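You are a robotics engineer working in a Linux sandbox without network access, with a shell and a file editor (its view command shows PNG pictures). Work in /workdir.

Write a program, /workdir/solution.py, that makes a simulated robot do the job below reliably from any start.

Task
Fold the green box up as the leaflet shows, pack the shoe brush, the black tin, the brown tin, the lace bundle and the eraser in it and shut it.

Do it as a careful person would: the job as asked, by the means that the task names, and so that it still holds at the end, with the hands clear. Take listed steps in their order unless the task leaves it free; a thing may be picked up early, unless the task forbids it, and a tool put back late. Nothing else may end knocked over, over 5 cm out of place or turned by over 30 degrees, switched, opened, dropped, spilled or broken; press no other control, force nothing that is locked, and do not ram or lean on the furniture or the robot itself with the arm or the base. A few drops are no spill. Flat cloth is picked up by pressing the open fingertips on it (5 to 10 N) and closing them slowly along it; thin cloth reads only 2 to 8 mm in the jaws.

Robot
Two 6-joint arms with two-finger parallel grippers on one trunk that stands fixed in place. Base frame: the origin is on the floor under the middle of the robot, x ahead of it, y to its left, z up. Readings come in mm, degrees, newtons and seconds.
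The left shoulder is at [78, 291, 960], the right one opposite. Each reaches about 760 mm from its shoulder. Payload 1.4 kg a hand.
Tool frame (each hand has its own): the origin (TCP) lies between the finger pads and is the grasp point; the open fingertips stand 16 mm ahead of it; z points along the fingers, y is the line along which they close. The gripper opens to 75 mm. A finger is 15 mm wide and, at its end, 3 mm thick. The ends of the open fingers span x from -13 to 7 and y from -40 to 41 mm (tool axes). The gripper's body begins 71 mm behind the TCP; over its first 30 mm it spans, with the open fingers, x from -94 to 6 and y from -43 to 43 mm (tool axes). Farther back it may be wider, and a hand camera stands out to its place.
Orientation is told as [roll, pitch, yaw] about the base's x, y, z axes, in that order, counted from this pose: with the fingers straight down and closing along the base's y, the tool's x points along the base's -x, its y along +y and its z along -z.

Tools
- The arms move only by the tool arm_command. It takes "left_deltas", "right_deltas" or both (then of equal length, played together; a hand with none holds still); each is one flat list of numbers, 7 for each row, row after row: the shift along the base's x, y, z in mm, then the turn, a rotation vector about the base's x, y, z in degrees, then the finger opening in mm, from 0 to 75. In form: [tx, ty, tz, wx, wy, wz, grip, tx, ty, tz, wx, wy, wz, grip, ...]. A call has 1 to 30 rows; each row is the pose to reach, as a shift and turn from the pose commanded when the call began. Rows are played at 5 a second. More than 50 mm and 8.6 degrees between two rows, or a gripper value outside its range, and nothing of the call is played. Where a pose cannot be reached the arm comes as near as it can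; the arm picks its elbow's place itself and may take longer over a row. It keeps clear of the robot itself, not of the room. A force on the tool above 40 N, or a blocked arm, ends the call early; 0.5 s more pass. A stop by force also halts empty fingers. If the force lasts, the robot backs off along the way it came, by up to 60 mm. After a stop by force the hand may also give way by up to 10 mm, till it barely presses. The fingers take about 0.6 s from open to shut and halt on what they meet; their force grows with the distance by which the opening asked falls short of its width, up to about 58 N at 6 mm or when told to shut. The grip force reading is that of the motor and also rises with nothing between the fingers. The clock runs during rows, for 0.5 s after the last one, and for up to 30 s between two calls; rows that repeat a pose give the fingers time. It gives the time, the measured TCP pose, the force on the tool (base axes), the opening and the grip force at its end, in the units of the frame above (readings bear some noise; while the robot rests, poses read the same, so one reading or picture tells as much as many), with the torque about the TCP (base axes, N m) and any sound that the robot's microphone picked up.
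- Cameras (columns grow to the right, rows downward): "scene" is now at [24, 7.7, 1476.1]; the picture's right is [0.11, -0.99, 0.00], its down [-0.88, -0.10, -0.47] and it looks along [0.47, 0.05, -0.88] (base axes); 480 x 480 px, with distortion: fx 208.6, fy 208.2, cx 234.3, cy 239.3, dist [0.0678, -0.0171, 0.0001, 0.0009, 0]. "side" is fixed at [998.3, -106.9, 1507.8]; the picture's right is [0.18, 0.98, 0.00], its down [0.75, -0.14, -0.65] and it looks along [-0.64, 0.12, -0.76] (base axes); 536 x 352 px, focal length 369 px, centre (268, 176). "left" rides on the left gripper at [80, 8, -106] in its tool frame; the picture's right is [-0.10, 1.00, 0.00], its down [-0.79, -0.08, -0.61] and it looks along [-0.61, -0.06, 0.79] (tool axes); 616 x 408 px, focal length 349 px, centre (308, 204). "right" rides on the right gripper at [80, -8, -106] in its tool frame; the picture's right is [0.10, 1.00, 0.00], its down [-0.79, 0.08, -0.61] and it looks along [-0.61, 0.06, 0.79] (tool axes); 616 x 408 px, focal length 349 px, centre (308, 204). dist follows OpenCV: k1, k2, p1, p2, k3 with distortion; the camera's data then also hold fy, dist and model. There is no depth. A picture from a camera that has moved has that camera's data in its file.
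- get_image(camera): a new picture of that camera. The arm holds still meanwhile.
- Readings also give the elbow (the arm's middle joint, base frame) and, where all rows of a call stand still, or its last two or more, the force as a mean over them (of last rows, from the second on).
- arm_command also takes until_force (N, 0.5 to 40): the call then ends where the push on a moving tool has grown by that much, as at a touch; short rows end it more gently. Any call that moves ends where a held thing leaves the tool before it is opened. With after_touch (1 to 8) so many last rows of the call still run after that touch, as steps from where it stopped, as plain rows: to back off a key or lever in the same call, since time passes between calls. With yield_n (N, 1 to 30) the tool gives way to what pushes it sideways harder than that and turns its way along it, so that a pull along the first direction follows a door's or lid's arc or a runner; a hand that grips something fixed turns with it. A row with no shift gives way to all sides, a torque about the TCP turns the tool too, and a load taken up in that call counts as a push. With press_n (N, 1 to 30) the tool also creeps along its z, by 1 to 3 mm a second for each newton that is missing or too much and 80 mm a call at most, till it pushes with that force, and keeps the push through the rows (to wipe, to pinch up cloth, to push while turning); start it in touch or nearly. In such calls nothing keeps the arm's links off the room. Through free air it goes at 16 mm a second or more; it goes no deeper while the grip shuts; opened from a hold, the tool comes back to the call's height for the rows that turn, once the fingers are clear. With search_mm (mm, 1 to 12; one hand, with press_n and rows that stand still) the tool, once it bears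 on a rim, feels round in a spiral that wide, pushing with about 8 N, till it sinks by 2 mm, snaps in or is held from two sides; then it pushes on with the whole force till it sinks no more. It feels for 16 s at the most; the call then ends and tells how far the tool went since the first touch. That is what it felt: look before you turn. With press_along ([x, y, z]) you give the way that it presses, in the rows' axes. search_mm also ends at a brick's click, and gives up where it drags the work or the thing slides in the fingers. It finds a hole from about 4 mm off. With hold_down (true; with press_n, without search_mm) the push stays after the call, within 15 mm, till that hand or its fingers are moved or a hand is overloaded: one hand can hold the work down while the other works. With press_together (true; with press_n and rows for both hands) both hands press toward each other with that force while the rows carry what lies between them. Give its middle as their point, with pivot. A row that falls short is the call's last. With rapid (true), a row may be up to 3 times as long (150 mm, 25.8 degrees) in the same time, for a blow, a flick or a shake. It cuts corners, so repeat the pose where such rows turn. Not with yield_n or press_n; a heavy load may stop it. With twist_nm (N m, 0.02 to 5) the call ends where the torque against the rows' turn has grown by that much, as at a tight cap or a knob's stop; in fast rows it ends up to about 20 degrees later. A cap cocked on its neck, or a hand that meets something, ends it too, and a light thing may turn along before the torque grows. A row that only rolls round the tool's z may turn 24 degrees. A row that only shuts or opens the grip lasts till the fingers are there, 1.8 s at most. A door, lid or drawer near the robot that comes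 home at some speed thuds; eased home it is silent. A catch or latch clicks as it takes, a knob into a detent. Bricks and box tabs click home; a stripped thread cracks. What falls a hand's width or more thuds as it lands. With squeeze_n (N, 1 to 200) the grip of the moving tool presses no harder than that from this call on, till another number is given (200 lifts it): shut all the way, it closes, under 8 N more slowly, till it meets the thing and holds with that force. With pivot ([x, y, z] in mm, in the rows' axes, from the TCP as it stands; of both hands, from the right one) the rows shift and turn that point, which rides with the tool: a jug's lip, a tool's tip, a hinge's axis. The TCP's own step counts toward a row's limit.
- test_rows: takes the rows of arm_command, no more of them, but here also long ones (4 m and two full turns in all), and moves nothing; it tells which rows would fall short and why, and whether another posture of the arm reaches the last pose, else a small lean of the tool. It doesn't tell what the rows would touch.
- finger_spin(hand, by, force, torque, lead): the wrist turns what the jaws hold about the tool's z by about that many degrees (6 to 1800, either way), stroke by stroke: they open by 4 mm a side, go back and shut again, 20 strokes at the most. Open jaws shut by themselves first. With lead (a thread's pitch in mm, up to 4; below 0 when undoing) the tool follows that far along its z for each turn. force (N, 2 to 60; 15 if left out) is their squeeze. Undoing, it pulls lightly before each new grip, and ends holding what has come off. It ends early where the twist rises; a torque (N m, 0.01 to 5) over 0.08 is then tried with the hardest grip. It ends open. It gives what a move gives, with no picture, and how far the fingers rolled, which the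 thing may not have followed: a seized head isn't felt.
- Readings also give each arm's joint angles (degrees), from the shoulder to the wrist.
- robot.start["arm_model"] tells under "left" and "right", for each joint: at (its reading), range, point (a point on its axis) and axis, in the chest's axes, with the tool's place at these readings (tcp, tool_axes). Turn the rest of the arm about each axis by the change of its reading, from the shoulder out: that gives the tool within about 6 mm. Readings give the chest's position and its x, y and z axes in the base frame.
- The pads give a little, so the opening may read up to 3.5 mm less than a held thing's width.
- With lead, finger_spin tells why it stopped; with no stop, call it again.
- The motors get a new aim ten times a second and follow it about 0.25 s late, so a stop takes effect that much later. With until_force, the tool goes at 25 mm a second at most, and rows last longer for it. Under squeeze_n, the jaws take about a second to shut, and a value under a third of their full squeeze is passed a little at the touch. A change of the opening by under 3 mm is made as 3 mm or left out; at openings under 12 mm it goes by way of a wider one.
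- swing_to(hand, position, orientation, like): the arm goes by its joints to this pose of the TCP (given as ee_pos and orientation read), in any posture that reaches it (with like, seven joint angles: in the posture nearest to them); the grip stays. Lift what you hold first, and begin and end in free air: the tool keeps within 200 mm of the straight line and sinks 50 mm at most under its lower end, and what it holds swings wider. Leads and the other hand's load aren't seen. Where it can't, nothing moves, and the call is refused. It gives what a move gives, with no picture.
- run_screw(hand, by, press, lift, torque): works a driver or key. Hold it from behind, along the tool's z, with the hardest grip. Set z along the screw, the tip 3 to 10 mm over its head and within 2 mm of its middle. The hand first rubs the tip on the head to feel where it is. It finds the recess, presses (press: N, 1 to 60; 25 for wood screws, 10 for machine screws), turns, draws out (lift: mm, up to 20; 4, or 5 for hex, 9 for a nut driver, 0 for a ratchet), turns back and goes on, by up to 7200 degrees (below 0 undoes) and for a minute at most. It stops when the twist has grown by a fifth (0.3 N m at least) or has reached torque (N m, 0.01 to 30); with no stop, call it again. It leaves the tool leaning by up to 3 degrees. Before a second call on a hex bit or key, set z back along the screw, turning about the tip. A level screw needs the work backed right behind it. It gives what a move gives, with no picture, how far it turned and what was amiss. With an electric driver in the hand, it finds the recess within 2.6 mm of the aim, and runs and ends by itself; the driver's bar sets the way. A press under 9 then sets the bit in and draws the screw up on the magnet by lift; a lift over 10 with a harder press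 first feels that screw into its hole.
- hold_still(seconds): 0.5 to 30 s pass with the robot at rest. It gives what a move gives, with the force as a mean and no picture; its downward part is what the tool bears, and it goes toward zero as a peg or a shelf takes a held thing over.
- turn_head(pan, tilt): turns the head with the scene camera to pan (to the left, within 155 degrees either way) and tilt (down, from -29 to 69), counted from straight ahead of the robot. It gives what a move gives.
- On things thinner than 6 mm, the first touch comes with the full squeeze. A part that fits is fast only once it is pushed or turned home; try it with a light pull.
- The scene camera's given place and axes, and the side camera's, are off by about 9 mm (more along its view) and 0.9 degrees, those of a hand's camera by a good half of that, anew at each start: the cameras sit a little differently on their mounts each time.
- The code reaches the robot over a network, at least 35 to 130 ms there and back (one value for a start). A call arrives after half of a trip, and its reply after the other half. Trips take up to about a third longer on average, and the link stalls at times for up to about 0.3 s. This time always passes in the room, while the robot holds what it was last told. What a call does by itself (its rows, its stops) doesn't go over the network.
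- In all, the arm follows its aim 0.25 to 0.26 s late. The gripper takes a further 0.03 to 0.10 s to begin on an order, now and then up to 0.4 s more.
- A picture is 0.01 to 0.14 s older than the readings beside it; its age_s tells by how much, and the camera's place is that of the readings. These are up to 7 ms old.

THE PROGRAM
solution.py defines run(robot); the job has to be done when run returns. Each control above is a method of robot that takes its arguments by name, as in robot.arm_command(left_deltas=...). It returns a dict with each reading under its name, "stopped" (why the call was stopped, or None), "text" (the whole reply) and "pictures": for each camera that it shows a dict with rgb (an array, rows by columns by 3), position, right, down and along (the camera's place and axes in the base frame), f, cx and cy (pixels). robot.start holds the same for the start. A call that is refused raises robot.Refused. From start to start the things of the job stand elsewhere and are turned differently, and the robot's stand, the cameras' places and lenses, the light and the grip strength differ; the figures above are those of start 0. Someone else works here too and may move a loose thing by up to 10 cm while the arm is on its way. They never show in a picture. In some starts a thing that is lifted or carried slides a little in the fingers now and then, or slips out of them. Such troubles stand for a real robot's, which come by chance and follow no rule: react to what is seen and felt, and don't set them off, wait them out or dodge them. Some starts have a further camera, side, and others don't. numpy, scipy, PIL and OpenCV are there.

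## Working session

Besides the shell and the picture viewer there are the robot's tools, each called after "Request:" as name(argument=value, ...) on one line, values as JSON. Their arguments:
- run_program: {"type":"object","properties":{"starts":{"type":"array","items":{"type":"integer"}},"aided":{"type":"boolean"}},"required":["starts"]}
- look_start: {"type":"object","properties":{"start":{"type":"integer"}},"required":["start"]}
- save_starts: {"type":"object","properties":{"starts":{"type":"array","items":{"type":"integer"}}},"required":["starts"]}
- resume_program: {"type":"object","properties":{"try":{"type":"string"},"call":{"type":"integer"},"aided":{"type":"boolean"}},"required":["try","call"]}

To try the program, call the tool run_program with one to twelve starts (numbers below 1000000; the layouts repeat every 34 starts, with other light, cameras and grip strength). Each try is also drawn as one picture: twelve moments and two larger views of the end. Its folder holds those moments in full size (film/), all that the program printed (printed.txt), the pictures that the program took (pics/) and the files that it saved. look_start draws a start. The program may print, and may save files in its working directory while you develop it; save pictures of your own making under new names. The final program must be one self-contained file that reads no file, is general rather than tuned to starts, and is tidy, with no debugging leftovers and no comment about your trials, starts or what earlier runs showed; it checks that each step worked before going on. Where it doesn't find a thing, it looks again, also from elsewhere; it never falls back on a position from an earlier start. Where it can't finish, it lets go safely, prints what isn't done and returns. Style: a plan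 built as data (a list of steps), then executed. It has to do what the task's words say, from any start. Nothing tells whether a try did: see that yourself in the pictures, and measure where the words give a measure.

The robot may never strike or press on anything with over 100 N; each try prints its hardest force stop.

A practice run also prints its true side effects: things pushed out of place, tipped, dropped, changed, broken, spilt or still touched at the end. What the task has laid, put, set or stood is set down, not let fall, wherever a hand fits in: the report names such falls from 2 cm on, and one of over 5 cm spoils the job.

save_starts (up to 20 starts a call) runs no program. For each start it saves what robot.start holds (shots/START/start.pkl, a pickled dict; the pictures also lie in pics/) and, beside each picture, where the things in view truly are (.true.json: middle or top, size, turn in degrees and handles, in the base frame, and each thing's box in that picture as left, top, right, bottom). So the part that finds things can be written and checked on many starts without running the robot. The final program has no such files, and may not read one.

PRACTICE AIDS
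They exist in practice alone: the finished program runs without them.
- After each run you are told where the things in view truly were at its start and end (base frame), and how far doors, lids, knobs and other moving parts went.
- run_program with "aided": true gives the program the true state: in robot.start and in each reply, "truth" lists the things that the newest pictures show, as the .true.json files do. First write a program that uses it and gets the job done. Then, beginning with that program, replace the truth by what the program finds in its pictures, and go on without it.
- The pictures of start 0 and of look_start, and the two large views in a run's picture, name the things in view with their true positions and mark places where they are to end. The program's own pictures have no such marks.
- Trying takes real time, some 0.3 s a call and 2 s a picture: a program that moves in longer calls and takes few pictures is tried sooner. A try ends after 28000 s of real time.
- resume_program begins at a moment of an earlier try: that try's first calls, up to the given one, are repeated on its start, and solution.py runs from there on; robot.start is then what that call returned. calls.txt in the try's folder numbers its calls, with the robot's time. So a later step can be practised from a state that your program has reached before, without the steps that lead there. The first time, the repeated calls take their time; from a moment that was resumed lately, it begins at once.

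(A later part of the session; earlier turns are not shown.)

Request:
run_program(starts=[0,5,7,12,17,24,2,8,10,14,20,29], aided=true)

```text
start 0: the program ran to its end; ended at 2176 s after 1049 calls; force stops 1, the hardest at 40 N; side effects: kit black on the floor; kit brush on the floor; kit laces on the floor; kit block on the floor; picture: runs/082_start0/film.png
truly, at the start (base frame, mm): green box middle [334.0, 229.0, 741.0], turned 37.0 degrees; shoe brush middle [620.0, -55.0, 760.0], turned -33.0 degrees; green box inside top [333.0, 230.0, 743.0], turned 37.0 degrees; black tin middle [635.0, 49.0, 759.0], turned -33.0 degrees; brown tin middle [710.0, -1.0, 759.0], turned -33.0 degrees; lace bundle middle [532.0, -117.0, 758.0], turned -33.0 degrees; eraser middle [614.0, -171.0, 759.0], turned -33.0 degrees; green box left side middle [232.0, 151.0, 741.0], turned to 0.0 degrees (shut 90.0, open 0.0); green box left front ear middle [304.0, 58.0, 741.0], turned to -0.0 degrees (shut 90.0, open 0.0); green box front wall middle [406.0, 135.0, 741.0], turned to -0.0 degrees (shut 90.0, open 0.0); green box wall top middle [424.0, 111.0, 741.0], turned to -0.0 degrees (shut 90.0, open 0.0); green box inner wall middle [442.0, 88.0, 741.0], turned to -0.0 degrees (shut 90.0, open 0.0); green box left back ear middle [161.0, 244.0, 741.0], turned to 0.0 degrees (shut 90.0, open 0.0); green box back wall middle [262.0, 323.0, 741.0], turned to -0.0 degrees (shut 90.0, open 0.0); green box right side middle [436.0, 307.0, 741.0], turned to 0.0 degrees (shut 90.0, open 0.0); green box right front ear middle [507.0, 213.0, 741.0], turned to -0.0 degrees (shut 90.0, open 0.0)
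truly, at the end (base frame, mm): green box middle [313.0, -206.0, 72.0], turned 15.0 degrees; shoe brush middle [360.0, -231.0, 17.0], turned 96.0 degrees; black tin middle [252.0, -394.0, 10.0], turned 30.0 degrees; brown tin middle [165.0, -155.0, 56.0], turned -130.0 degrees; lace bundle middle [262.0, -342.0, 9.0], turned 11.0 degrees; eraser middle [352.0, -479.0, 10.0], turned -144.0 degrees; yellow duster middle [370.0, 666.0, 756.0], its own corners [[408.0, 772.0, 741.0], [469.0, 674.0, 741.0], [448.0, 602.0, 771.0], [288.0, 590.0, 741.0]], 36% lying open; red flannel middle [186.0, 760.0, 758.0], its own corners [[109.0, 757.0, 741.0], [207.0, 703.0, 741.0], [313.0, 782.0, 741.0], [146.0, 878.0, 741.0]], 35% lying open; yellow left-foot shoe last middle [536.0, -663.0, 1074.0], turned 141.0 degrees; yellow right-foot shoe last middle [628.0, -571.0, 1074.0], turned 144.0 degrees; box leaflet middle [612.0, 366.0, 873.0], turned -46.0 degrees
truly, parts that move: green box left side turns from 90 (shut) to 0 (open) degrees: 0 at the start, 0 to 145.5 on the way, 90.8 at the end; green box left front ear turns from 90 (shut) to 0 (open) degrees: -0 at the start, -25.6 to 145.7 on the way, 89.6 at the end; green box front wall turns from 90 (shut) to 0 (open) degrees: -0 at the start, -2.6 to 90.6 on the way, 89.5 at the end; green box wall top turns from 90 (shut) to 0 (open) degrees: -0 at the start, -0.2 to 98.5 on the way, 90.2 at the end; green box inner wall turns from 90 (shut) to 0 (open) degrees: -0 at the start, -0 to 110.4 on the way, 89 at the end; green box left back ear turns from 90 (shut) to 0 (open) degrees: 0 at the start, -11.4 to 147.9 on the way, 87.4 at the end; green box back wall turns from 90 (shut) to 0 (open) degrees: -0 at the start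, -1.5 to 77.6 on the way, 8.3 at the end; green box right side turns from 90 (shut) to 0 (open) degrees: 0 at the start, 0 to 156.7 on the way, 89.9 at the end
finished t=2176 real=3776

start 5: the program ran to its end; ended at 1478 s after 712 calls; force stops 0; side effects: kit box roll is still touched; picture: runs/082_start5/film.png
truly, at the start (base frame, mm): green box middle [292.0, 162.0, 741.0], turned 47.0 degrees; shoe brush middle [493.0, -93.0, 760.0], turned -44.0 degrees; green box inside top [290.0, 163.0, 743.0], turned 47.0 degrees; black tin middle [527.0, 6.0, 759.0], turned -44.0 degrees; brown tin middle [592.0, -56.0, 759.0], turned -44.0 degrees; lace bundle middle [395.0, -137.0, 758.0], turned -44.0 degrees; eraser middle [466.0, -205.0, 759.0], turned -44.0 degrees; green box left front ear middle [292.0, -12.0, 741.0], turned to -0.0 degrees (shut 90.0, open 0.0); goods board middle [490.0, -97.0, 744.0], turned -44.0 degrees; green box front wall middle [379.0, 82.0, 741.0], turned to -0.0 degrees (shut 90.0, open 0.0); green box inner wall middle [422.0, 42.0, 741.0], turned to -0.0 degrees (shut 90.0, open 0.0); green box left side middle [205.0, 67.0, 741.0], turned to 0.0 degrees (shut 90.0, open 0.0); green box wall top middle [401.0, 61.0, 741.0], turned to -0.0 degrees (shut 90.0, open 0.0); green box right side middle [378.0, 256.0, 741.0], turned to 0.0 degrees (shut 90.0, open 0.0); green box back wall middle [204.0, 242.0, 741.0], turned to -0.0 degrees (shut 90.0, open 0.0); green box right front ear middle [465.0, 176.0, 741.0], turned to -0.0 degrees (shut 90.0, open 0.0)
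truly, at the end (base frame, mm): green box middle [275.0, 59.0, 741.0], turned -120.0 degrees; shoe brush middle [493.0, -93.0, 760.0], turned -44.0 degrees; green box inside top [276.0, 58.0, 743.0], turned -120.0 degrees; black tin middle [527.0, 6.0, 759.0], turned -44.0 degrees; brown tin middle [592.0, -56.0, 759.0], turned -44.0 degrees; lace bundle middle [395.0, -137.0, 758.0], turned -44.0 degrees; eraser middle [466.0, -205.0, 759.0], turned -44.0 degrees; yellow duster middle [264.0, 631.0, 756.0], its own corners [[302.0, 736.0, 741.0], [363.0, 638.0, 741.0], [342.0, 566.0, 771.0], [182.0, 555.0, 741.0]], 36% lying open; green box right lid wing middle [379.0, -137.0, 844.0], turned to 0.3 degrees (shut 90.0, open 0.0); yellow right-foot shoe last middle [522.0, -607.0, 1074.0], turned 144.0 degrees; green box left front ear middle [234.0, 166.0, 769.0], turned to 89.6 degrees (shut 90.0, open 0.0); red flannel middle [80.0, 725.0, 758.0], its own corners [[3.0, 722.0, 741.0], [101.0, 668.0, 741.0], [208.0, 746.0, 741.0], [40.0, 842.0, 741.0]], 35% lying open; green box left side middle [325.0, 147.0, 768.0], turned to 89.0 degrees (shut 90.0, open 0.0); green box lid flap middle [493.0, -67.0, 929.0], turned to 1.1 degrees (shut 90.0, open 0.0); box leaflet middle [569.0, 351.0, 873.0], turned -57.0 degrees; green box wall top middle [198.0, 103.0, 795.0], turned to 84.9 degrees (shut 90.0, open 0.0)
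truly, parts that move: green box left front ear turns from 90 (shut) to 0 (open) degrees: -0 at the start, -28.9 to 145.8 on the way, 89.6 at the end; green box front wall turns from 90 (shut) to 0 (open) degrees: -0 at the start, -0.1 to 91.3 on the way, 89.5 at the end; green box inner wall turns from 90 (shut) to 0 (open) degrees: -0 at the start, -0 to 122.7 on the way, 94.3 at the end; green box left side turns from 90 (shut) to 0 (open) degrees: 0 at the start, 0 to 147.1 on the way, 89 at the end; green box wall top turns from 90 (shut) to 0 (open) degrees: -0 at the start, -0.1 to 87.7 on the way, 84.9 at the end; green box right side turns from 90 (shut) to 0 (open) degrees: 0 at the start, 0 to 153.6 on the way, 91.3 at the end; green box back wall turns from 90 (shut) to 0 (open) degrees: -0 at the start, -0.7 to 79.6 on the way, 35.6 at the end; green box right front ear turns from 90 (shut) to 0 (open) degrees: -0 at the start, -54.3 to 145.8 on the way, 89.6 at the end
stopped at 12: could not fold the right wing in t=1478 real=2834

start 7: the program ran to its end; ended at 2181 s after 1034 calls; force stops 1, the hardest at 41 N; side effects: none; picture: runs/082_start7/film.png
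truly, at the start (base frame, mm): green box middle [278.0, 148.0, 741.0], turned 39.0 degrees; shoe brush middle [539.0, -106.0, 760.0], turned -53.0 degrees; green box inside top [277.0, 149.0, 743.0], turned 39.0 degrees; black tin middle [587.0, -13.0, 759.0], turned -53.0 degrees; brown tin middle [641.0, -84.0, 759.0], turned -53.0 degrees; lace bundle middle [435.0, -134.0, 758.0], turned -53.0 degrees; eraser middle [494.0, -212.0, 759.0], turned -53.0 degrees; green box front wall middle [352.0, 56.0, 741.0], turned to -0.0 degrees (shut 90.0, open 0.0); green box wall top middle [371.0, 33.0, 741.0], turned to -0.0 degrees (shut 90.0, open 0.0); green box inner wall middle [390.0, 10.0, 741.0], turned to -0.0 degrees (shut 90.0, open 0.0); green box right side middle [377.0, 229.0, 741.0], turned to 0.0 degrees (shut 90.0, open 0.0); green box left side middle [178.0, 67.0, 741.0], turned to 0.0 degrees (shut 90.0, open 0.0); green box right front ear middle [451.0, 138.0, 741.0], turned to -0.0 degrees (shut 90.0, open 0.0); green box left front ear middle [253.0, -24.0, 741.0], turned to -0.0 degrees (shut 90.0, open 0.0); green box back wall middle [203.0, 240.0, 741.0], turned to -0.0 degrees (shut 90.0, open 0.0); goods board middle [535.0, -109.0, 744.0], turned -53.0 degrees
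truly, at the end (base frame, mm): green box middle [291.0, 85.0, 741.0], turned 170.0 degrees; shoe brush middle [278.0, 125.0, 754.0], turned 171.0 degrees; green box inside top [290.0, 84.0, 743.0], turned 170.0 degrees; black tin middle [243.0, 64.0, 753.0], turned -167.0 degrees; brown tin middle [304.0, 47.0, 753.0], turned 131.0 degrees; lace bundle middle [358.0, 35.0, 752.0], turned -97.0 degrees; eraser middle [364.0, 110.0, 753.0], turned -9.0 degrees; green box wall top middle [305.0, 173.0, 795.0], turned to 87.7 degrees (shut 90.0, open 0.0); green box inner wall middle [305.0, 169.0, 769.0], turned to 91.5 degrees (shut 90.0, open 0.0); green box front wall middle [306.0, 176.0, 768.0], turned to 89.5 degrees (shut 90.0, open 0.0); green box left front ear middle [376.0, 161.0, 767.0], turned to 89.6 degrees (shut 90.0, open 0.0); green box right front ear middle [234.0, 184.0, 768.0], turned to 89.6 degrees (shut 90.0, open 0.0); green box left side middle [390.0, 69.0, 768.0], turned to 91.1 degrees (shut 90.0, open 0.0); green box right side middle [191.0, 102.0, 768.0], turned to 90.9 degrees (shut 90.0, open 0.0); green box lid flap middle [275.0, -9.0, 957.0], turned to 73.4 degrees (shut 90.0, open 0.0); green box left back ear middle [347.0, -15.0, 767.0], turned to 87.9 degrees (shut 90.0, open 0.0)
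truly, parts that move: green box front wall turns from 90 (shut) to 0 (open) degrees: -0 at the start, -5 to 90.5 on the way, 89.5 at the end; green box wall top turns from 90 (shut) to 0 (open) degrees: -0 at the start, -0 to 98.4 on the way, 87.7 at the end; green box inner wall turns from 90 (shut) to 0 (open) degrees: -0 at the start, -0 to 107.8 on the way, 91.5 at the end; green box right side turns from 90 (shut) to 0 (open) degrees: 0 at the start, 0 to 158.9 on the way, 90.9 at the end; green box left side turns from 90 (shut) to 0 (open) degrees: 0 at the start, 0 to 147.8 on the way, 91.1 at the end; green box right front ear turns from 90 (shut) to 0 (open) degrees: -0 at the start, -71.6 to 147.6 on the way, 89.6 at the end; green box left front ear turns from 90 (shut) to 0 (open) degrees: -0 at the start, -31.9 to 145.9 on the way, 89.6 at the end; green box back wall turns from 90 (shut) to 0 (open) degrees: -0 at the start, -1 to 73.1 on the way, 46 at the end
crash at 20 t=2180 real=3806

start 12: the program ran to its end; ended at 1915 s after 880 calls; force stops 1, the hardest at 40 N; side effects: none; picture: runs/082_start12/film.png
truly, at the start (base frame, mm): green box middle [339.0, 81.0, 741.0], turned 39.0 degrees; shoe brush middle [586.0, -159.0, 760.0], turned -49.0 degrees; green box inside top [338.0, 82.0, 743.0], turned 39.0 degrees; black tin middle [628.0, -63.0, 759.0], turned -49.0 degrees; brown tin middle [687.0, -131.0, 759.0], turned -49.0 degrees; lace bundle middle [484.0, -194.0, 758.0], turned -49.0 degrees; eraser middle [548.0, -268.0, 759.0], turned -49.0 degrees; green box left side middle [239.0, 0.0, 741.0], turned to 0.0 degrees (shut 90.0, open 0.0); green box back wall middle [264.0, 173.0, 741.0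], turned to -0.0 degrees (shut 90.0, open 0.0); green box left back ear middle [165.0, 92.0, 741.0], turned to 0.0 degrees (shut 90.0, open 0.0); green box left front ear middle [313.0, -91.0, 741.0], turned to -0.0 degrees (shut 90.0, open 0.0); green box front wall middle [413.0, -11.0, 741.0], turned to -0.0 degrees (shut 90.0, open 0.0); green box right side middle [438.0, 161.0, 741.0], turned to 0.0 degrees (shut 90.0, open 0.0); green box right back ear middle [364.0, 253.0, 741.0], turned to 0.0 degrees (shut 90.0, open 0.0); green box lid middle [193.0, 261.0, 741.0], turned to 0.0 degrees (shut 90.0, open 0.0); green box wall top middle [432.0, -34.0, 741.0], turned to -0.0 degrees (shut 90.0, open 0.0)
truly, at the end (base frame, mm): green box middle [395.0, 66.0, 741.0], turned 117.0 degrees; shoe brush middle [434.0, 62.0, 754.0], turned -64.0 degrees; green box inside top [393.0, 65.0, 743.0], turned 117.0 degrees; black tin middle [388.0, 1.0, 753.0], turned 165.0 degrees; brown tin middle [353.0, 64.0, 753.0], turned -102.0 degrees; lace bundle middle [331.0, 109.0, 752.0], turned 29.0 degrees; eraser middle [392.0, 140.0, 753.0], turned -64.0 degrees; yellow duster middle [335.0, 560.0, 756.0], its own corners [[373.0, 665.0, 741.0], [434.0, 567.0, 741.0], [413.0, 496.0, 771.0], [253.0, 484.0, 741.0]], 36% lying open; red flannel middle [151.0, 654.0, 758.0], its own corners [[74.0, 651.0, 741.0], [172.0, 597.0, 741.0], [278.0, 676.0, 741.0], [111.0, 771.0, 741.0]], 35% lying open; green box right side middle [349.0, 156.0, 768.0], turned to 90.8 degrees (shut 90.0, open 0.0); green box right lid wing middle [348.0, 149.0, 770.0], turned to 93.8 degrees (shut 90.0, open 0.0); green box right front ear middle [441.0, 170.0, 768.0], turned to 89.6 degrees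 (shut 90.0, open 0.0); green box right back ear middle [283.0, 90.0, 768.0], turned to 89.5 degrees (shut 90.0, open 0.0); green box left back ear middle [348.0, -39.0, 768.0], turned to 89.5 degrees (shut 90.0, open 0.0); box leaflet middle [613.0, 287.0, 873.0], turned -49.0 degrees
truly, parts that move: green box left side turns from 90 (shut) to 0 (open) degrees: 0 at the start, 0 to 147 on the way, 90 at the end; green box back wall turns from 90 (shut) to 0 (open) degrees: -0 at the start, -0.7 to 87.8 on the way, 87.8 at the end; green box left back ear turns from 90 (shut) to 0 (open) degrees: 0 at the start, -13.2 to 147.1 on the way, 89.5 at the end; green box left front ear turns from 90 (shut) to 0 (open) degrees: -0 at the start, -28.5 to 146 on the way, 89.6 at the end; green box front wall turns from 90 (shut) to 0 (open) degrees: -0 at the start, -2.6 to 90.6 on the way, 89.5 at the end; green box right side turns from 90 (shut) to 0 (open) degrees: 0 at the start, 0 to 147 on the way, 90.8 at the end; green box right back ear turns from 90 (shut) to 0 (open) degrees: 0 at the start, -15 to 147.8 on the way, 89.5 at the end; green box lid turns from 90 (shut) to 0 (open) degrees: 0 at the start, -1.5 to 94.4 on the way, 94.4 at the end
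finished t=1914 real=3293

start 17: the program ran to its end; ended at 1885 s after 918 calls; force stops 0; side effects: none; picture: runs/082_start17/film.png
truly, at the start (base frame, mm): green box middle [313.0, 106.0, 741.0], turned 23.0 degrees; shoe brush middle [615.0, -148.0, 760.0], turned -59.0 degrees; green box inside top [312.0, 108.0, 743.0], turned 23.0 degrees; black tin middle [673.0, -61.0, 759.0], turned -59.0 degrees; brown tin middle [720.0, -138.0, 759.0], turned -59.0 degrees; lace bundle middle [509.0, -166.0, 758.0], turned -59.0 degrees; eraser middle [559.0, -250.0, 759.0], turned -59.0 degrees; green box left side middle [195.0, 55.0, 741.0], turned to 0.0 degrees (shut 90.0, open 0.0); green box left front ear middle [241.0, -53.0, 741.0], turned to -0.0 degrees (shut 90.0, open 0.0); green box front wall middle [359.0, -3.0, 741.0], turned to -0.0 degrees (shut 90.0, open 0.0); green box wall top middle [371.0, -30.0, 741.0], turned to -0.0 degrees (shut 90.0, open 0.0); green box inner wall middle [383.0, -57.0, 741.0], turned to -0.0 degrees (shut 90.0, open 0.0); green box left back ear middle [149.0, 164.0, 741.0], turned to 0.0 degrees (shut 90.0, open 0.0); green box back wall middle [266.0, 215.0, 741.0], turned to -0.0 degrees (shut 90.0, open 0.0); green box right side middle [431.0, 156.0, 741.0], turned to 0.0 degrees (shut 90.0, open 0.0); green box right front ear middle [477.0, 48.0, 741.0], turned to -0.0 degrees (shut 90.0, open 0.0)
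truly, at the end (base frame, mm): green box middle [417.0, 112.0, 741.0], turned 122.0 degrees; shoe brush middle [435.0, 151.0, 754.0], turned 122.0 degrees; green box inside top [416.0, 112.0, 743.0], turned 122.0 degrees; black tin middle [358.0, 142.0, 753.0], turned 63.0 degrees; brown tin middle [393.0, 86.0, 753.0], turned 52.0 degrees; lace bundle middle [412.0, 33.0, 752.0], turned -147.0 degrees; eraser middle [478.0, 79.0, 753.0], turned 123.0 degrees; yellow duster middle [335.0, 560.0, 756.0], its own corners [[373.0, 665.0, 741.0], [434.0, 567.0, 741.0], [413.0, 496.0, 771.0], [253.0, 484.0, 741.0]], 36% lying open; red flannel middle [151.0, 654.0, 758.0], its own corners [[74.0, 651.0, 741.0], [172.0, 597.0, 741.0], [278.0, 676.0, 741.0], [111.0, 771.0, 741.0]], 35% lying open; green box right side middle [363.0, 198.0, 768.0], turned to 89.8 degrees (shut 90.0, open 0.0); green box right lid wing middle [362.0, 191.0, 770.0], turned to 94.0 degrees (shut 90.0, open 0.0); green box right front ear middle [453.0, 221.0, 768.0], turned to 89.6 degrees (shut 90.0, open 0.0); green box right back ear middle [304.0, 126.0, 768.0], turned to 89.5 degrees (shut 90.0, open 0.0); box leaflet middle [572.0, 288.0, 873.0], turned -44.0 degrees
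truly, parts that move: green box left side turns from 90 (shut) to 0 (open) degrees: 0 at the start, 0 to 147.2 on the way, 89.7 at the end; green box left front ear turns from 90 (shut) to 0 (open) degrees: -0 at the start, -29.3 to 146.7 on the way, 89.6 at the end; green box front wall turns from 90 (shut) to 0 (open) degrees: -0 at the start, -7.8 to 90.5 on the way, 89.5 at the end; green box wall top turns from 90 (shut) to 0 (open) degrees: -0 at the start, -0 to 98.5 on the way, 88.7 at the end; green box inner wall turns from 90 (shut) to 0 (open) degrees: -0 at the start, -0 to 110.2 on the way, 90.5 at the end; green box left back ear turns from 90 (shut) to 0 (open) degrees: 0 at the start, -13.8 to 147.4 on the way, 89.5 at the end; green box back wall turns from 90 (shut) to 0 (open) degrees: -0 at the start, -1.1 to 87.8 on the way, 87.8 at the end; green box right side turns from 90 (shut) to 0 (open) degrees: 0 at the start, 0 to 158.2 on the way, 89.8 at the end
finished t=1885 real=3412

start 24: the program ran to its end; ended at 2107 s after 1039 calls; force stops 3, the hardest at 45 N; side effects: none; picture: runs/082_start24/film.png
truly, at the start (base frame, mm): green box middle [308.0, 225.0, 741.0], turned 40.0 degrees; shoe brush middle [538.0, 10.0, 760.0], turned 130.0 degrees; green box inside top [307.0, 226.0, 743.0], turned 40.0 degrees; black tin middle [495.0, -85.0, 759.0], turned 130.0 degrees; brown tin middle [436.0, -17.0, 759.0], turned 130.0 degrees; lace bundle middle [640.0, 44.0, 758.0], turned 130.0 degrees; eraser middle [577.0, 119.0, 759.0], turned 130.0 degrees; green box left front ear middle [284.0, 52.0, 741.0], turned to -0.0 degrees (shut 90.0, open 0.0); green box right side middle [407.0, 306.0,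 741.0], turned to 0.0 degrees (shut 90.0, open 0.0); green box back wall middle [233.0, 316.0, 741.0], turned to -0.0 degrees (shut 90.0, open 0.0); green box front wall middle [383.0, 133.0, 741.0], turned to -0.0 degrees (shut 90.0, open 0.0); green box left side middle [209.0, 143.0, 741.0], turned to 0.0 degrees (shut 90.0, open 0.0); green box wall top middle [402.0, 110.0, 741.0], turned to -0.0 degrees (shut 90.0, open 0.0); green box right back ear middle [332.0, 397.0, 741.0], turned to 0.0 degrees (shut 90.0, open 0.0); green box right front ear middle [482.0, 216.0, 741.0], turned to -0.0 degrees (shut 90.0, open 0.0); green box inner wall middle [421.0, 88.0, 741.0], turned to -0.0 degrees (shut 90.0, open 0.0)
truly, at the end (base frame, mm): green box middle [394.0, 161.0, 741.0], turned -58.0 degrees; shoe brush middle [426.0, 142.0, 754.0], turned 118.0 degrees; green box inside top [395.0, 162.0, 743.0], turned -58.0 degrees; black tin middle [474.0, 146.0, 753.0], turned 165.0 degrees; brown tin middle [446.0, 199.0, 753.0], turned 34.0 degrees; lace bundle middle [354.0, 213.0, 752.0], turned 26.0 degrees; eraser middle [409.0, 245.0, 753.0], turned -66.0 degrees; green box lid flap middle [497.0, 225.0, 955.0], turned to 75.6 degrees (shut 90.0, open 0.0); green box left lid wing middle [442.0, 305.0, 867.0], turned to 88.6 degrees (shut 90.0, open 0.0); green box lid middle [511.0, 233.0, 862.0], turned to 46.8 degrees (shut 90.0, open 0.0); green box left back ear middle [432.0, 269.0, 768.0], turned to 87.1 degrees (shut 90.0, open 0.0); green box left side middle [341.0, 247.0, 768.0], turned to 90.6 degrees (shut 90.0, open 0.0); green box right lid wing middle [544.0, 140.0, 867.0], turned to 89.6 degrees (shut 90.0, open 0.0); green box right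 front ear middle [356.0, 54.0, 767.0], turned to 89.6 degrees (shut 90.0, open 0.0); green box right side middle [447.0, 75.0, 768.0], turned to 91.4 degrees (shut 90.0, open 0.0); box leaflet middle [543.0, 425.0, 873.0], turned -41.0 degrees
truly, parts that move: green box left front ear turns from 90 (shut) to 0 (open) degrees: -0 at the start, -28.9 to 142.9 on the way, 89.6 at the end; green box right side turns from 90 (shut) to 0 (open) degrees: 0 at the start, 0 to 155.9 on the way, 91.4 at the end; green box back wall turns from 90 (shut) to 0 (open) degrees: -0 at the start, -0.9 to 77 on the way, 39.8 at the end; green box front wall turns from 90 (shut) to 0 (open) degrees: -0 at the start, -7.4 to 91.1 on the way, 89.5 at the end; green box left side turns from 90 (shut) to 0 (open) degrees: 0 at the start, 0 to 147.1 on the way, 90.6 at the end; green box wall top turns from 90 (shut) to 0 (open) degrees: -0 at the start, -0 to 92.8 on the way, 90.5 at the end; green box right back ear turns from 90 (shut) to 0 (open) degrees: 0 at the start, -61.8 to 145.5 on the way, 88 at the end; green box right front ear turns from 90 (shut) to 0 (open) degrees: -0 at the start, -60 to 144.4 on the way, 89.6 at the end
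crash at 20 t=2107 real=3810

start 2: the program ran to its end; ended at 1691 s after 801 calls; force stops 1, the hardest at 40 N; side effects: none; picture: runs/082_start2/film.png
truly, at the start (base frame, mm): green box middle [299.0, 164.0, 741.0], turned 66.0 degrees; shoe brush middle [590.0, -86.0, 760.0], turned -47.0 degrees; green box inside top [298.0, 165.0, 743.0], turned 66.0 degrees; black tin middle [630.0, 12.0, 759.0], turned -47.0 degrees; brown tin middle [691.0, -54.0, 759.0], turned -47.0 degrees; lace bundle middle [490.0, -124.0, 758.0], turned -47.0 degrees; eraser middle [557.0, -196.0, 759.0], turned -47.0 degrees; green box front wall middle [408.0, 116.0, 741.0], turned to -0.0 degrees (shut 90.0, open 0.0); green box left side middle [248.0, 47.0, 741.0], turned to 0.0 degrees (shut 90.0, open 0.0); green box wall top middle [435.0, 104.0, 741.0], turned to -0.0 degrees (shut 90.0, open 0.0); green box left front ear middle [355.0, -1.0, 741.0], turned to -0.0 degrees (shut 90.0, open 0.0); green box back wall middle [191.0, 212.0, 741.0], turned to -0.0 degrees (shut 90.0, open 0.0); green box right side middle [351.0, 281.0, 741.0], turned to 0.0 degrees (shut 90.0, open 0.0); green box inner wall middle [462.0, 92.0, 741.0], turned to -0.0 degrees (shut 90.0, open 0.0); green box left back ear middle [140.0, 94.0, 741.0], turned to 0.0 degrees (shut 90.0, open 0.0); green box right front ear middle [459.0, 234.0, 741.0], turned to -0.0 degrees (shut 90.0, open 0.0)
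truly, at the end (base frame, mm): green box middle [360.0, 38.0, 741.0], turned -30.0 degrees; shoe brush middle [346.0, 64.0, 754.0], turned 154.0 degrees; green box inside top [361.0, 39.0, 743.0], turned -30.0 degrees; black tin middle [346.0, 113.0, 753.0], turned 55.0 degrees; brown tin middle [405.0, 84.0, 753.0], turned 63.0 degrees; lace bundle middle [441.0, 48.0, 752.0], turned 60.0 degrees; eraser middle [410.0, -6.0, 753.0], turned -31.0 degrees; yellow duster middle [335.0, 631.0, 756.0], its own corners [[373.0, 736.0, 741.0], [434.0, 638.0, 741.0], [413.0, 566.0, 771.0], [253.0, 555.0, 741.0]], 36% lying open; red flannel middle [151.0, 725.0, 758.0], its own corners [[74.0, 722.0, 741.0], [172.0, 668.0, 741.0], [278.0, 746.0, 741.0], [111.0, 842.0, 741.0]], 35% lying open; box leaflet middle [555.0, 356.0, 873.0], turned -42.0 degrees; green box left back ear middle [342.0, 151.0, 768.0], turned to 89.5 degrees (shut 90.0, open 0.0); yellow left-foot shoe last middle [501.0, -698.0, 1074.0], turned 141.0 degrees; yellow right-foot shoe last middle [592.0, -607.0, 1074.0], turned 144.0 degrees; green box right front ear middle [378.0, -74.0, 767.0], turned to 89.6 degrees (shut 90.0, open 0.0); green box wall top middle [316.0, -39.0, 795.0], turned to 88.0 degrees (shut 90.0, open 0.0); green box front wall middle [314.0, -42.0, 768.0], turned to 89.5 degrees (shut 90.0, open 0.0)
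truly, parts that move: green box front wall turns from 90 (shut) to 0 (open) degrees: -0 at the start, -3.9 to 90.7 on the way, 89.5 at the end; green box left side turns from 90 (shut) to 0 (open) degrees: 0 at the start, 0 to 147.1 on the way, 89.7 at the end; green box wall top turns from 90 (shut) to 0 (open) degrees: -0 at the start, -0 to 98.5 on the way, 88 at the end; green box left front ear turns from 90 (shut) to 0 (open) degrees: -0 at the start, -28.6 to 146.2 on the way, 89.6 at the end; green box back wall turns from 90 (shut) to 0 (open) degrees: -0 at the start, -0.7 to 90.5 on the way, 90.5 at the end; green box right side turns from 90 (shut) to 0 (open) degrees: 0 at the start, 0 to 153.5 on the way, 91.3 at the end; green box inner wall turns from 90 (shut) to 0 (open) degrees: -0 at the start, -0 to 105.9 on the way, 91.2 at the end; green box left back ear turns from 90 (shut) to 0 (open) degrees: 0 at the start, -13 to 139.3 on the way, 89.5 at the end
finished t=1691 real=3048

start 8: the program ran to its end; ended at 2204 s after 1038 calls; force stops 2, the hardest at 40 N; side effects: none; picture: runs/082_start8/film.png
truly, at the start (base frame, mm): green box middle [257.0, 241.0, 741.0], turned 38.0 degrees; shoe brush middle [519.0, -1.0, 760.0], turned 142.0 degrees; green box inside top [256.0, 243.0, 743.0], turned 38.0 degrees; black tin middle [496.0, -103.0, 759.0], turned 142.0 degrees; brown tin middle [425.0, -48.0, 759.0], turned 142.0 degrees; lace bundle middle [612.0, 54.0, 758.0], turned 142.0 degrees; eraser middle [534.0, 114.0, 759.0], turned 142.0 degrees; green box right side middle [358.0, 321.0, 741.0], turned to 0.0 degrees (shut 90.0, open 0.0); green box right front ear middle [430.0, 228.0, 741.0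], turned to -0.0 degrees (shut 90.0, open 0.0); green box front wall middle [330.0, 148.0, 741.0], turned to -0.0 degrees (shut 90.0, open 0.0); green box wall top middle [349.0, 125.0, 741.0], turned to -0.0 degrees (shut 90.0, open 0.0); green box right back ear middle [285.0, 413.0, 741.0], turned to 0.0 degrees (shut 90.0, open 0.0); green box inner wall middle [367.0, 102.0, 741.0], turned to -0.0 degrees (shut 90.0, open 0.0); green box back wall middle [184.0, 334.0, 741.0], turned to -0.0 degrees (shut 90.0, open 0.0); yellow left-foot shoe last middle [430.0, -627.0, 1074.0], turned 141.0 degrees; yellow right-foot shoe last middle [522.0, -536.0, 1074.0], turned 144.0 degrees
truly, at the end (base frame, mm): green box middle [388.0, 254.0, 741.0], turned 23.0 degrees; shoe brush middle [416.0, 231.0, 754.0], turned -157.0 degrees; green box inside top [387.0, 256.0, 743.0], turned 23.0 degrees; black tin middle [415.0, 294.0, 753.0], turned -117.0 degrees; brown tin middle [357.0, 280.0, 753.0], turned -96.0 degrees; lace bundle middle [333.0, 211.0, 752.0], turned 112.0 degrees; eraser middle [534.0, 114.0, 759.0], turned 142.0 degrees; green box lid flap middle [312.0, 428.0, 948.0], turned to 64.5 degrees (shut 90.0, open 0.0); green box left lid wing middle [240.0, 355.0, 864.0], turned to 94.2 degrees (shut 90.0, open 0.0); green box lid middle [320.0, 409.0, 852.0], turned to 29.6 degrees (shut 90.0, open 0.0); green box wall top middle [423.0, 173.0, 795.0], turned to 87.1 degrees (shut 90.0, open 0.0); green box front wall middle [424.0, 170.0, 768.0], turned to 89.5 degrees (shut 90.0, open 0.0); green box inner wall middle [421.0, 177.0, 769.0], turned to 92.1 degrees (shut 90.0, open 0.0); green box left front ear middle [357.0, 144.0, 768.0], turned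 to 89.6 degrees (shut 90.0, open 0.0); green box right front ear middle [489.0, 202.0, 768.0], turned to 89.6 degrees (shut 90.0, open 0.0); goods board middle [522.0, 3.0, 744.0], turned 142.0 degrees
truly, parts that move: green box right side turns from 90 (shut) to 0 (open) degrees: 0 at the start, 0 to 153.2 on the way, 90.8 at the end; green box right front ear turns from 90 (shut) to 0 (open) degrees: -0 at the start, -52.4 to 149.4 on the way, 89.6 at the end; green box front wall turns from 90 (shut) to 0 (open) degrees: -0 at the start, -5.1 to 94.4 on the way, 89.5 at the end; green box wall top turns from 90 (shut) to 0 (open) degrees: -0 at the start, -0.5 to 88.9 on the way, 87.1 at the end; green box right back ear turns from 90 (shut) to 0 (open) degrees: 0 at the start, -52.3 to 145.6 on the way, 87.1 at the end; green box inner wall turns from 90 (shut) to 0 (open) degrees: -0 at the start, -0.2 to 121 on the way, 92.1 at the end; green box back wall turns from 90 (shut) to 0 (open) degrees: -0 at the start, -0.9 to 79.4 on the way, 36.5 at the end; green box right lid wing turns from 90 (shut) to 0 (open) degrees: 0 at the start, 0 to 157.8 on the way, 93.9 at the end
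crash at 19 t=2204 real=3800

start 10: the program ran to its end; ended at 1638 s after 784 calls; force stops 0; side effects: none; picture: runs/082_start10/film.png
truly, at the start (base frame, mm): green box middle [317.0, 124.0, 741.0], turned 35.0 degrees; shoe brush middle [559.0, -90.0, 760.0], turned -44.0 degrees; green box inside top [316.0, 125.0, 743.0], turned 35.0 degrees; black tin middle [592.0, 10.0, 759.0], turned -44.0 degrees; brown tin middle [657.0, -52.0, 759.0], turned -44.0 degrees; lace bundle middle [461.0, -135.0, 758.0], turned -44.0 degrees; eraser middle [532.0, -202.0, 759.0], turned -44.0 degrees; green box front wall middle [384.0, 27.0, 741.0], turned to -0.0 degrees (shut 90.0, open 0.0); green box wall top middle [402.0, 2.0, 741.0], turned to -0.0 degrees (shut 90.0, open 0.0); green box left side middle [212.0, 50.0, 741.0], turned to 0.0 degrees (shut 90.0, open 0.0); green box left front ear middle [279.0, -46.0, 741.0], turned to -0.0 degrees (shut 90.0, open 0.0); green box inner wall middle [418.0, -22.0, 741.0], turned to -0.0 degrees (shut 90.0, open 0.0); green box right side middle [422.0, 197.0, 741.0], turned to 0.0 degrees (shut 90.0, open 0.0); green box back wall middle [249.0, 221.0, 741.0], turned to -0.0 degrees (shut 90.0, open 0.0); green box right front ear middle [489.0, 101.0, 741.0], turned to -0.0 degrees (shut 90.0, open 0.0); green box left back ear middle [144.0, 147.0, 741.0], turned to 0.0 degrees (shut 90.0, open 0.0)
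truly, at the end (base frame, mm): green box middle [381.0, 149.0, 741.0], turned 5.0 degrees; shoe brush middle [402.0, 121.0, 754.0], turned 4.0 degrees; green box inside top [380.0, 151.0, 743.0], turned 5.0 degrees; black tin middle [425.0, 191.0, 753.0], turned -31.0 degrees; brown tin middle [364.0, 182.0, 753.0], turned -37.0 degrees; lace bundle middle [309.0, 179.0, 752.0], turned 94.0 degrees; eraser middle [319.0, 106.0, 753.0], turned 5.0 degrees; yellow duster middle [299.0, 595.0, 756.0], its own corners [[337.0, 701.0, 741.0], [398.0, 603.0, 741.0], [378.0, 531.0, 771.0], [217.0, 519.0, 741.0]], 36% lying open; green box left back ear middle [301.0, 232.0, 768.0], turned to 89.5 degrees (shut 90.0, open 0.0); red flannel middle [115.0, 689.0, 758.0], its own corners [[39.0, 687.0, 741.0], [137.0, 632.0, 741.0], [243.0, 711.0, 741.0], [76.0, 807.0, 741.0]], 35% lying open; green box back wall middle [373.0, 241.0, 768.0], turned to 87.7 degrees (shut 90.0, open 0.0); box leaflet middle [548.0, 344.0, 873.0], turned -45.0 degrees; green box right back ear middle [446.0, 243.0, 768.0], turned to 89.5 degrees (shut 90.0, open 0.0); green box left lid wing middle [285.0, 146.0, 771.0], turned to 93.6 degrees (shut 90.0, open 0.0); green box left side middle [279.0, 141.0, 768.0], turned to 89.6 degrees (shut 90.0, open 0.0); green box lid middle [380.0, 156.0, 791.0], turned to 94.3 degrees (shut 90.0, open 0.0)
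truly, parts that move: green box front wall turns from 90 (shut) to 0 (open) degrees: -0 at the start, -7.2 to 90.5 on the way, 89.5 at the end; green box wall top turns from 90 (shut) to 0 (open) degrees: -0 at the start, -0 to 98.6 on the way, 88.1 at the end; green box left side turns from 90 (shut) to 0 (open) degrees: 0 at the start, 0 to 148.4 on the way, 89.6 at the end; green box left front ear turns from 90 (shut) to 0 (open) degrees: -0 at the start, -34.2 to 145.8 on the way, 89.6 at the end; green box inner wall turns from 90 (shut) to 0 (open) degrees: -0 at the start, -0 to 110.9 on the way, 91.1 at the end; green box right side turns from 90 (shut) to 0 (open) degrees: 0 at the start, 0 to 156.5 on the way, 89.6 at the end; green box back wall turns from 90 (shut) to 0 (open) degrees: -0 at the start, -0.8 to 87.7 on the way, 87.7 at the end; green box right front ear turns from 90 (shut) to 0 (open) degrees: -0 at the start, -60.7 to 147.2 on the way, 89.6 at the end
finished t=1638 real=2868

start 14: the program ran to its end; ended at 1742 s after 852 calls; force stops 0; side effects: none; picture: runs/082_start14/film.png
truly, at the start (base frame, mm): green box middle [450.0, -56.0, 741.0], turned 8.0 degrees; shoe brush middle [464.0, -441.0, 760.0], turned -104.0 degrees; green box inside top [450.0, -54.0, 743.0], turned 8.0 degrees; black tin middle [567.0, -421.0, 759.0], turned -104.0 degrees; brown tin middle [545.0, -508.0, 759.0], turned -104.0 degrees; lace bundle middle [377.0, -377.0, 758.0], turned -104.0 degrees; eraser middle [353.0, -472.0, 759.0], turned -104.0 degrees; green box left side middle [323.0, -74.0, 741.0], turned to 0.0 degrees (shut 90.0, open 0.0); green box left back ear middle [307.0, 42.0, 741.0], turned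 to 0.0 degrees (shut 90.0, open 0.0); green box left front ear middle [340.0, -190.0, 741.0], turned to -0.0 degrees (shut 90.0, open 0.0); green box back wall middle [434.0, 61.0, 741.0], turned to -0.0 degrees (shut 90.0, open 0.0); green box left lid wing middle [301.0, 160.0, 741.0], turned to 0.0 degrees (shut 90.0, open 0.0); yellow right-foot shoe last middle [90.0, -798.0, 1074.0], turned 99.0 degrees; green box front wall middle [467.0, -173.0, 741.0], turned to -0.0 degrees (shut 90.0, open 0.0); green box lid middle [418.0, 173.0, 741.0], turned to 0.0 degrees (shut 90.0, open 0.0); green box wall top middle [471.0, -203.0, 741.0], turned to -0.0 degrees (shut 90.0, open 0.0)
truly, at the end (base frame, mm): green box middle [443.0, -166.0, 741.0], turned -18.0 degrees; shoe brush middle [437.0, -407.0, 766.0], turned -112.0 degrees; green box inside top [444.0, -164.0, 743.0], turned -18.0 degrees; black tin middle [567.0, -421.0, 759.0], turned -104.0 degrees; brown tin middle [545.0, -508.0, 759.0], turned -104.0 degrees; lace bundle middle [377.0, -377.0, 758.0], turned -104.0 degrees; eraser middle [353.0, -472.0, 759.0], turned -104.0 degrees; green box wall top middle [416.0, -250.0, 794.0], turned to 91.2 degrees (shut 90.0, open 0.0); green box left front ear middle [348.0, -228.0, 767.0], turned to 89.6 degrees (shut 90.0, open 0.0); green box front wall middle [415.0, -253.0, 768.0], turned to 89.5 degrees (shut 90.0, open 0.0); green box inner wall middle [417.0, -246.0, 768.0], turned to 88.1 degrees (shut 90.0, open 0.0); goods board middle [459.0, -439.0, 744.0], turned -104.0 degrees; green box right front ear middle [485.0, -272.0, 768.0], turned to 89.6 degrees (shut 90.0, open 0.0); green box left side middle [347.0, -135.0, 768.0], turned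 to 91.2 degrees (shut 90.0, open 0.0); green box right side middle [540.0, -197.0, 768.0], turned to 89.7 degrees (shut 90.0, open 0.0); green box left back ear middle [403.0, -59.0, 767.0], turned to 87.9 degrees (shut 90.0, open 0.0)
truly, parts that move: green box left side turns from 90 (shut) to 0 (open) degrees: 0 at the start, 0 to 154.9 on the way, 91.2 at the end; green box left back ear turns from 90 (shut) to 0 (open) degrees: 0 at the start, -30.7 to 147.1 on the way, 87.9 at the end; green box left front ear turns from 90 (shut) to 0 (open) degrees: -0 at the start, -57.7 to 145.8 on the way, 89.6 at the end; green box back wall turns from 90 (shut) to 0 (open) degrees: -0 at the start, -2.5 to 73.9 on the way, 42.2 at the end; green box left lid wing turns from 90 (shut) to 0 (open) degrees: 0 at the start, 0 to 158 on the way, 94 at the end; green box front wall turns from 90 (shut) to 0 (open) degrees: -0 at the start, -0 to 90.5 on the way, 89.5 at the end; green box lid turns from 90 (shut) to 0 (open) degrees: 0 at the start, -1.7 to 60.2 on the way, 31.2 at the end; green box wall top turns from 90 (shut) to 0 (open) degrees: -0 at the start, -0.2 to 98.5 on the way, 91.2 at the end
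stopped at 15: could not pack the shoe brush t=1742 real=2868

start 20: the program ran to its end; ended at 2029 s after 943 calls; force stops 0; side effects: kit box roll is still touched; picture: runs/082_start20/film.png
truly, at the start (base frame, mm): green box middle [303.0, 166.0, 741.0], turned 43.0 degrees; shoe brush middle [563.0, -101.0, 760.0], turned -37.0 degrees; green box inside top [302.0, 168.0, 743.0], turned 43.0 degrees; black tin middle [585.0, 1.0, 759.0], turned -37.0 degrees; brown tin middle [656.0, -53.0, 759.0], turned -37.0 degrees; lace bundle middle [470.0, -156.0, 758.0], turned -37.0 degrees; eraser middle [548.0, -216.0, 759.0], turned -37.0 degrees; green box right side middle [397.0, 254.0, 741.0], turned to 0.0 degrees (shut 90.0, open 0.0); green box front wall middle [383.0, 80.0, 741.0], turned to -0.0 degrees (shut 90.0, open 0.0); green box right front ear middle [477.0, 168.0, 741.0], turned to -0.0 degrees (shut 90.0, open 0.0); green box wall top middle [404.0, 58.0, 741.0], turned to -0.0 degrees (shut 90.0, open 0.0); green box back wall middle [222.0, 253.0, 741.0], turned to -0.0 degrees (shut 90.0, open 0.0); green box inner wall middle [424.0, 36.0, 741.0], turned to -0.0 degrees (shut 90.0, open 0.0); green box right back ear middle [317.0, 340.0, 741.0], turned to 0.0 degrees (shut 90.0, open 0.0); green box left side middle [209.0, 79.0, 741.0], turned to 0.0 degrees (shut 90.0, open 0.0); box leaflet middle [539.0, 351.0, 873.0], turned -42.0 degrees
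truly, at the end (base frame, mm): green box middle [240.0, -99.0, 741.0], turned -37.0 degrees; shoe brush middle [255.0, -142.0, 759.0], turned -18.0 degrees; green box inside top [241.0, -98.0, 743.0], turned -37.0 degrees; black tin middle [320.0, -99.0, 753.0], turned -114.0 degrees; brown tin middle [260.0, -57.0, 753.0], turned -111.0 degrees; lace bundle middle [203.0, -38.0, 752.0], turned 50.0 degrees; eraser middle [170.0, -97.0, 753.0], turned 142.0 degrees; green box lid flap middle [362.0, 63.0, 925.0], turned to 72.4 degrees (shut 90.0, open 0.0); green box left lid wing middle [262.0, 89.0, 844.0], turned to 93.5 degrees (shut 90.0, open 0.0); green box lid middle [349.0, 45.0, 832.0], turned to 49.7 degrees (shut 90.0, open 0.0); green box left back ear middle [236.0, 16.0, 768.0], turned to 86.2 degrees (shut 90.0, open 0.0); green box right lid wing middle [415.0, -26.0, 844.0], turned to 94.4 degrees (shut 90.0, open 0.0); green box back wall middle [310.0, -6.0, 748.0], turned to 14.1 degrees (shut 90.0, open 0.0); green box left side middle [158.0, -38.0, 768.0], turned to 89.2 degrees (shut 90.0, open 0.0); green box right back ear middle [354.0, -69.0, 768.0], turned to 80.7 degrees (shut 90.0, open 0.0); green box wall top middle [186.0, -170.0, 795.0], turned to 89.1 degrees (shut 90.0, open 0.0)
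truly, parts that move: green box right side turns from 90 (shut) to 0 (open) degrees: 0 at the start, 0 to 156.2 on the way, 89.2 at the end; green box front wall turns from 90 (shut) to 0 (open) degrees: -0 at the start, -0.4 to 90.5 on the way, 89.5 at the end; green box right front ear turns from 90 (shut) to 0 (open) degrees: -0 at the start, -58.7 to 144.8 on the way, 89.6 at the end; green box wall top turns from 90 (shut) to 0 (open) degrees: -0 at the start, -0.1 to 98.4 on the way, 89.1 at the end; green box back wall turns from 90 (shut) to 0 (open) degrees: -0 at the start, -1.1 to 79.5 on the way, 14.1 at the end; green box inner wall turns from 90 (shut) to 0 (open) degrees: -0 at the start, -0 to 106.1 on the way, 90.1 at the end; green box right back ear turns from 90 (shut) to 0 (open) degrees: 0 at the start, -33.9 to 137.1 on the way, 80.7 at the end; green box left side turns from 90 (shut) to 0 (open) degrees: 0 at the start, 0 to 148.2 on the way, 89.2 at the end
crash at 20 t=2029 real=3827

start 29: the program ran to its end; ended at 1434 s after 649 calls; force stops 0; side effects: none; picture: runs/082_start29/film.png
truly, at the start (base frame, mm): green box middle [271.0, 227.0, 741.0], turned 37.0 degrees; shoe brush middle [533.0, 28.0, 760.0], turned -40.0 degrees; green box inside top [270.0, 228.0, 743.0], turned 37.0 degrees; black tin middle [560.0, 130.0, 759.0], turned -40.0 degrees; brown tin middle [629.0, 72.0, 759.0], turned -40.0 degrees; lace bundle middle [438.0, -23.0, 758.0], turned -40.0 degrees; eraser middle [514.0, -86.0, 759.0], turned -40.0 degrees; green box right side middle [373.0, 303.0, 741.0], turned to 0.0 degrees (shut 90.0, open 0.0); green box front wall middle [341.0, 132.0, 741.0], turned to -0.0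 degrees (shut 90.0, open 0.0); yellow left-foot shoe last middle [430.0, -627.0, 1074.0], turned 141.0 degrees; yellow right-foot shoe last middle [522.0, -536.0, 1074.0], turned 144.0 degrees; green box right front ear middle [443.0, 209.0, 741.0], turned to -0.0 degrees (shut 90.0, open 0.0); green box wall top middle [359.0, 108.0, 741.0], turned to -0.0 degrees (shut 90.0, open 0.0); green box back wall middle [200.0, 322.0, 741.0], turned to -0.0 degrees (shut 90.0, open 0.0); green box right back ear middle [303.0, 398.0, 741.0], turned to 0.0 degrees (shut 90.0, open 0.0); green box inner wall middle [377.0, 84.0, 741.0], turned to -0.0 degrees (shut 90.0, open 0.0)
truly, at the end (base frame, mm): green box middle [373.0, 189.0, 741.0], turned 67.0 degrees; shoe brush middle [533.0, 28.0, 760.0], turned -40.0 degrees; green box inside top [372.0, 190.0, 743.0], turned 67.0 degrees; black tin middle [560.0, 130.0, 759.0], turned -40.0 degrees; brown tin middle [629.0, 72.0, 759.0], turned -40.0 degrees; lace bundle middle [438.0, -23.0, 758.0], turned -40.0 degrees; eraser middle [514.0, -86.0, 759.0], turned -40.0 degrees; green box right lid wing middle [281.0, 331.0, 871.0], turned to 93.9 degrees (shut 90.0, open 0.0); green box lid flap middle [192.0, 264.0, 962.0], turned to -8.1 degrees (shut 90.0, open 0.0); green box lid middle [228.0, 249.0, 861.0], turned to 26.3 degrees (shut 90.0, open 0.0); green box right back ear middle [318.0, 290.0, 768.0], turned to 86.8 degrees (shut 90.0, open 0.0); yellow left-foot shoe last middle [430.0, -627.0, 1074.0], turned 141.0 degrees; yellow right-foot shoe last middle [522.0, -536.0, 1074.0], turned 144.0 degrees; green box back wall middle [271.0, 231.0, 760.0], turned to 44.7 degrees (shut 90.0, open 0.0); yellow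 duster middle [264.0, 701.0, 756.0], its own corners [[302.0, 807.0, 741.0], [363.0, 709.0, 741.0], [342.0, 637.0, 771.0], [182.0, 625.0, 741.0]], 36% lying open; green box right side middle [412.0, 283.0, 768.0], turned to 90.0 degrees (shut 90.0, open 0.0)
truly, parts that move: green box right side turns from 90 (shut) to 0 (open) degrees: 0 at the start, 0 to 156.7 on the way, 90 at the end; green box front wall turns from 90 (shut) to 0 (open) degrees: -0 at the start, -4 to 91.7 on the way, 89.5 at the end; green box right front ear turns from 90 (shut) to 0 (open) degrees: -0 at the start, -64.5 to 145.6 on the way, 89.6 at the end; green box wall top turns from 90 (shut) to 0 (open) degrees: -0 at the start, -1 to 89.4 on the way, 89 at the end; green box back wall turns from 90 (shut) to 0 (open) degrees: -0 at the start, -0.6 to 77.1 on the way, 44.7 at the end; green box right back ear turns from 90 (shut) to 0 (open) degrees: 0 at the start, -64.5 to 145.8 on the way, 86.8 at the end; green box inner wall turns from 90 (shut) to 0 (open) degrees: -0 at the start, -0.8 to 110.6 on the way, 90.2 at the end; green box right lid wing turns from 90 (shut) to 0 (open) degrees: 0 at the start, -0.1 to 157.9 on the way, 93.9 at the end
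crash at 12 t=1434 real=2486
```

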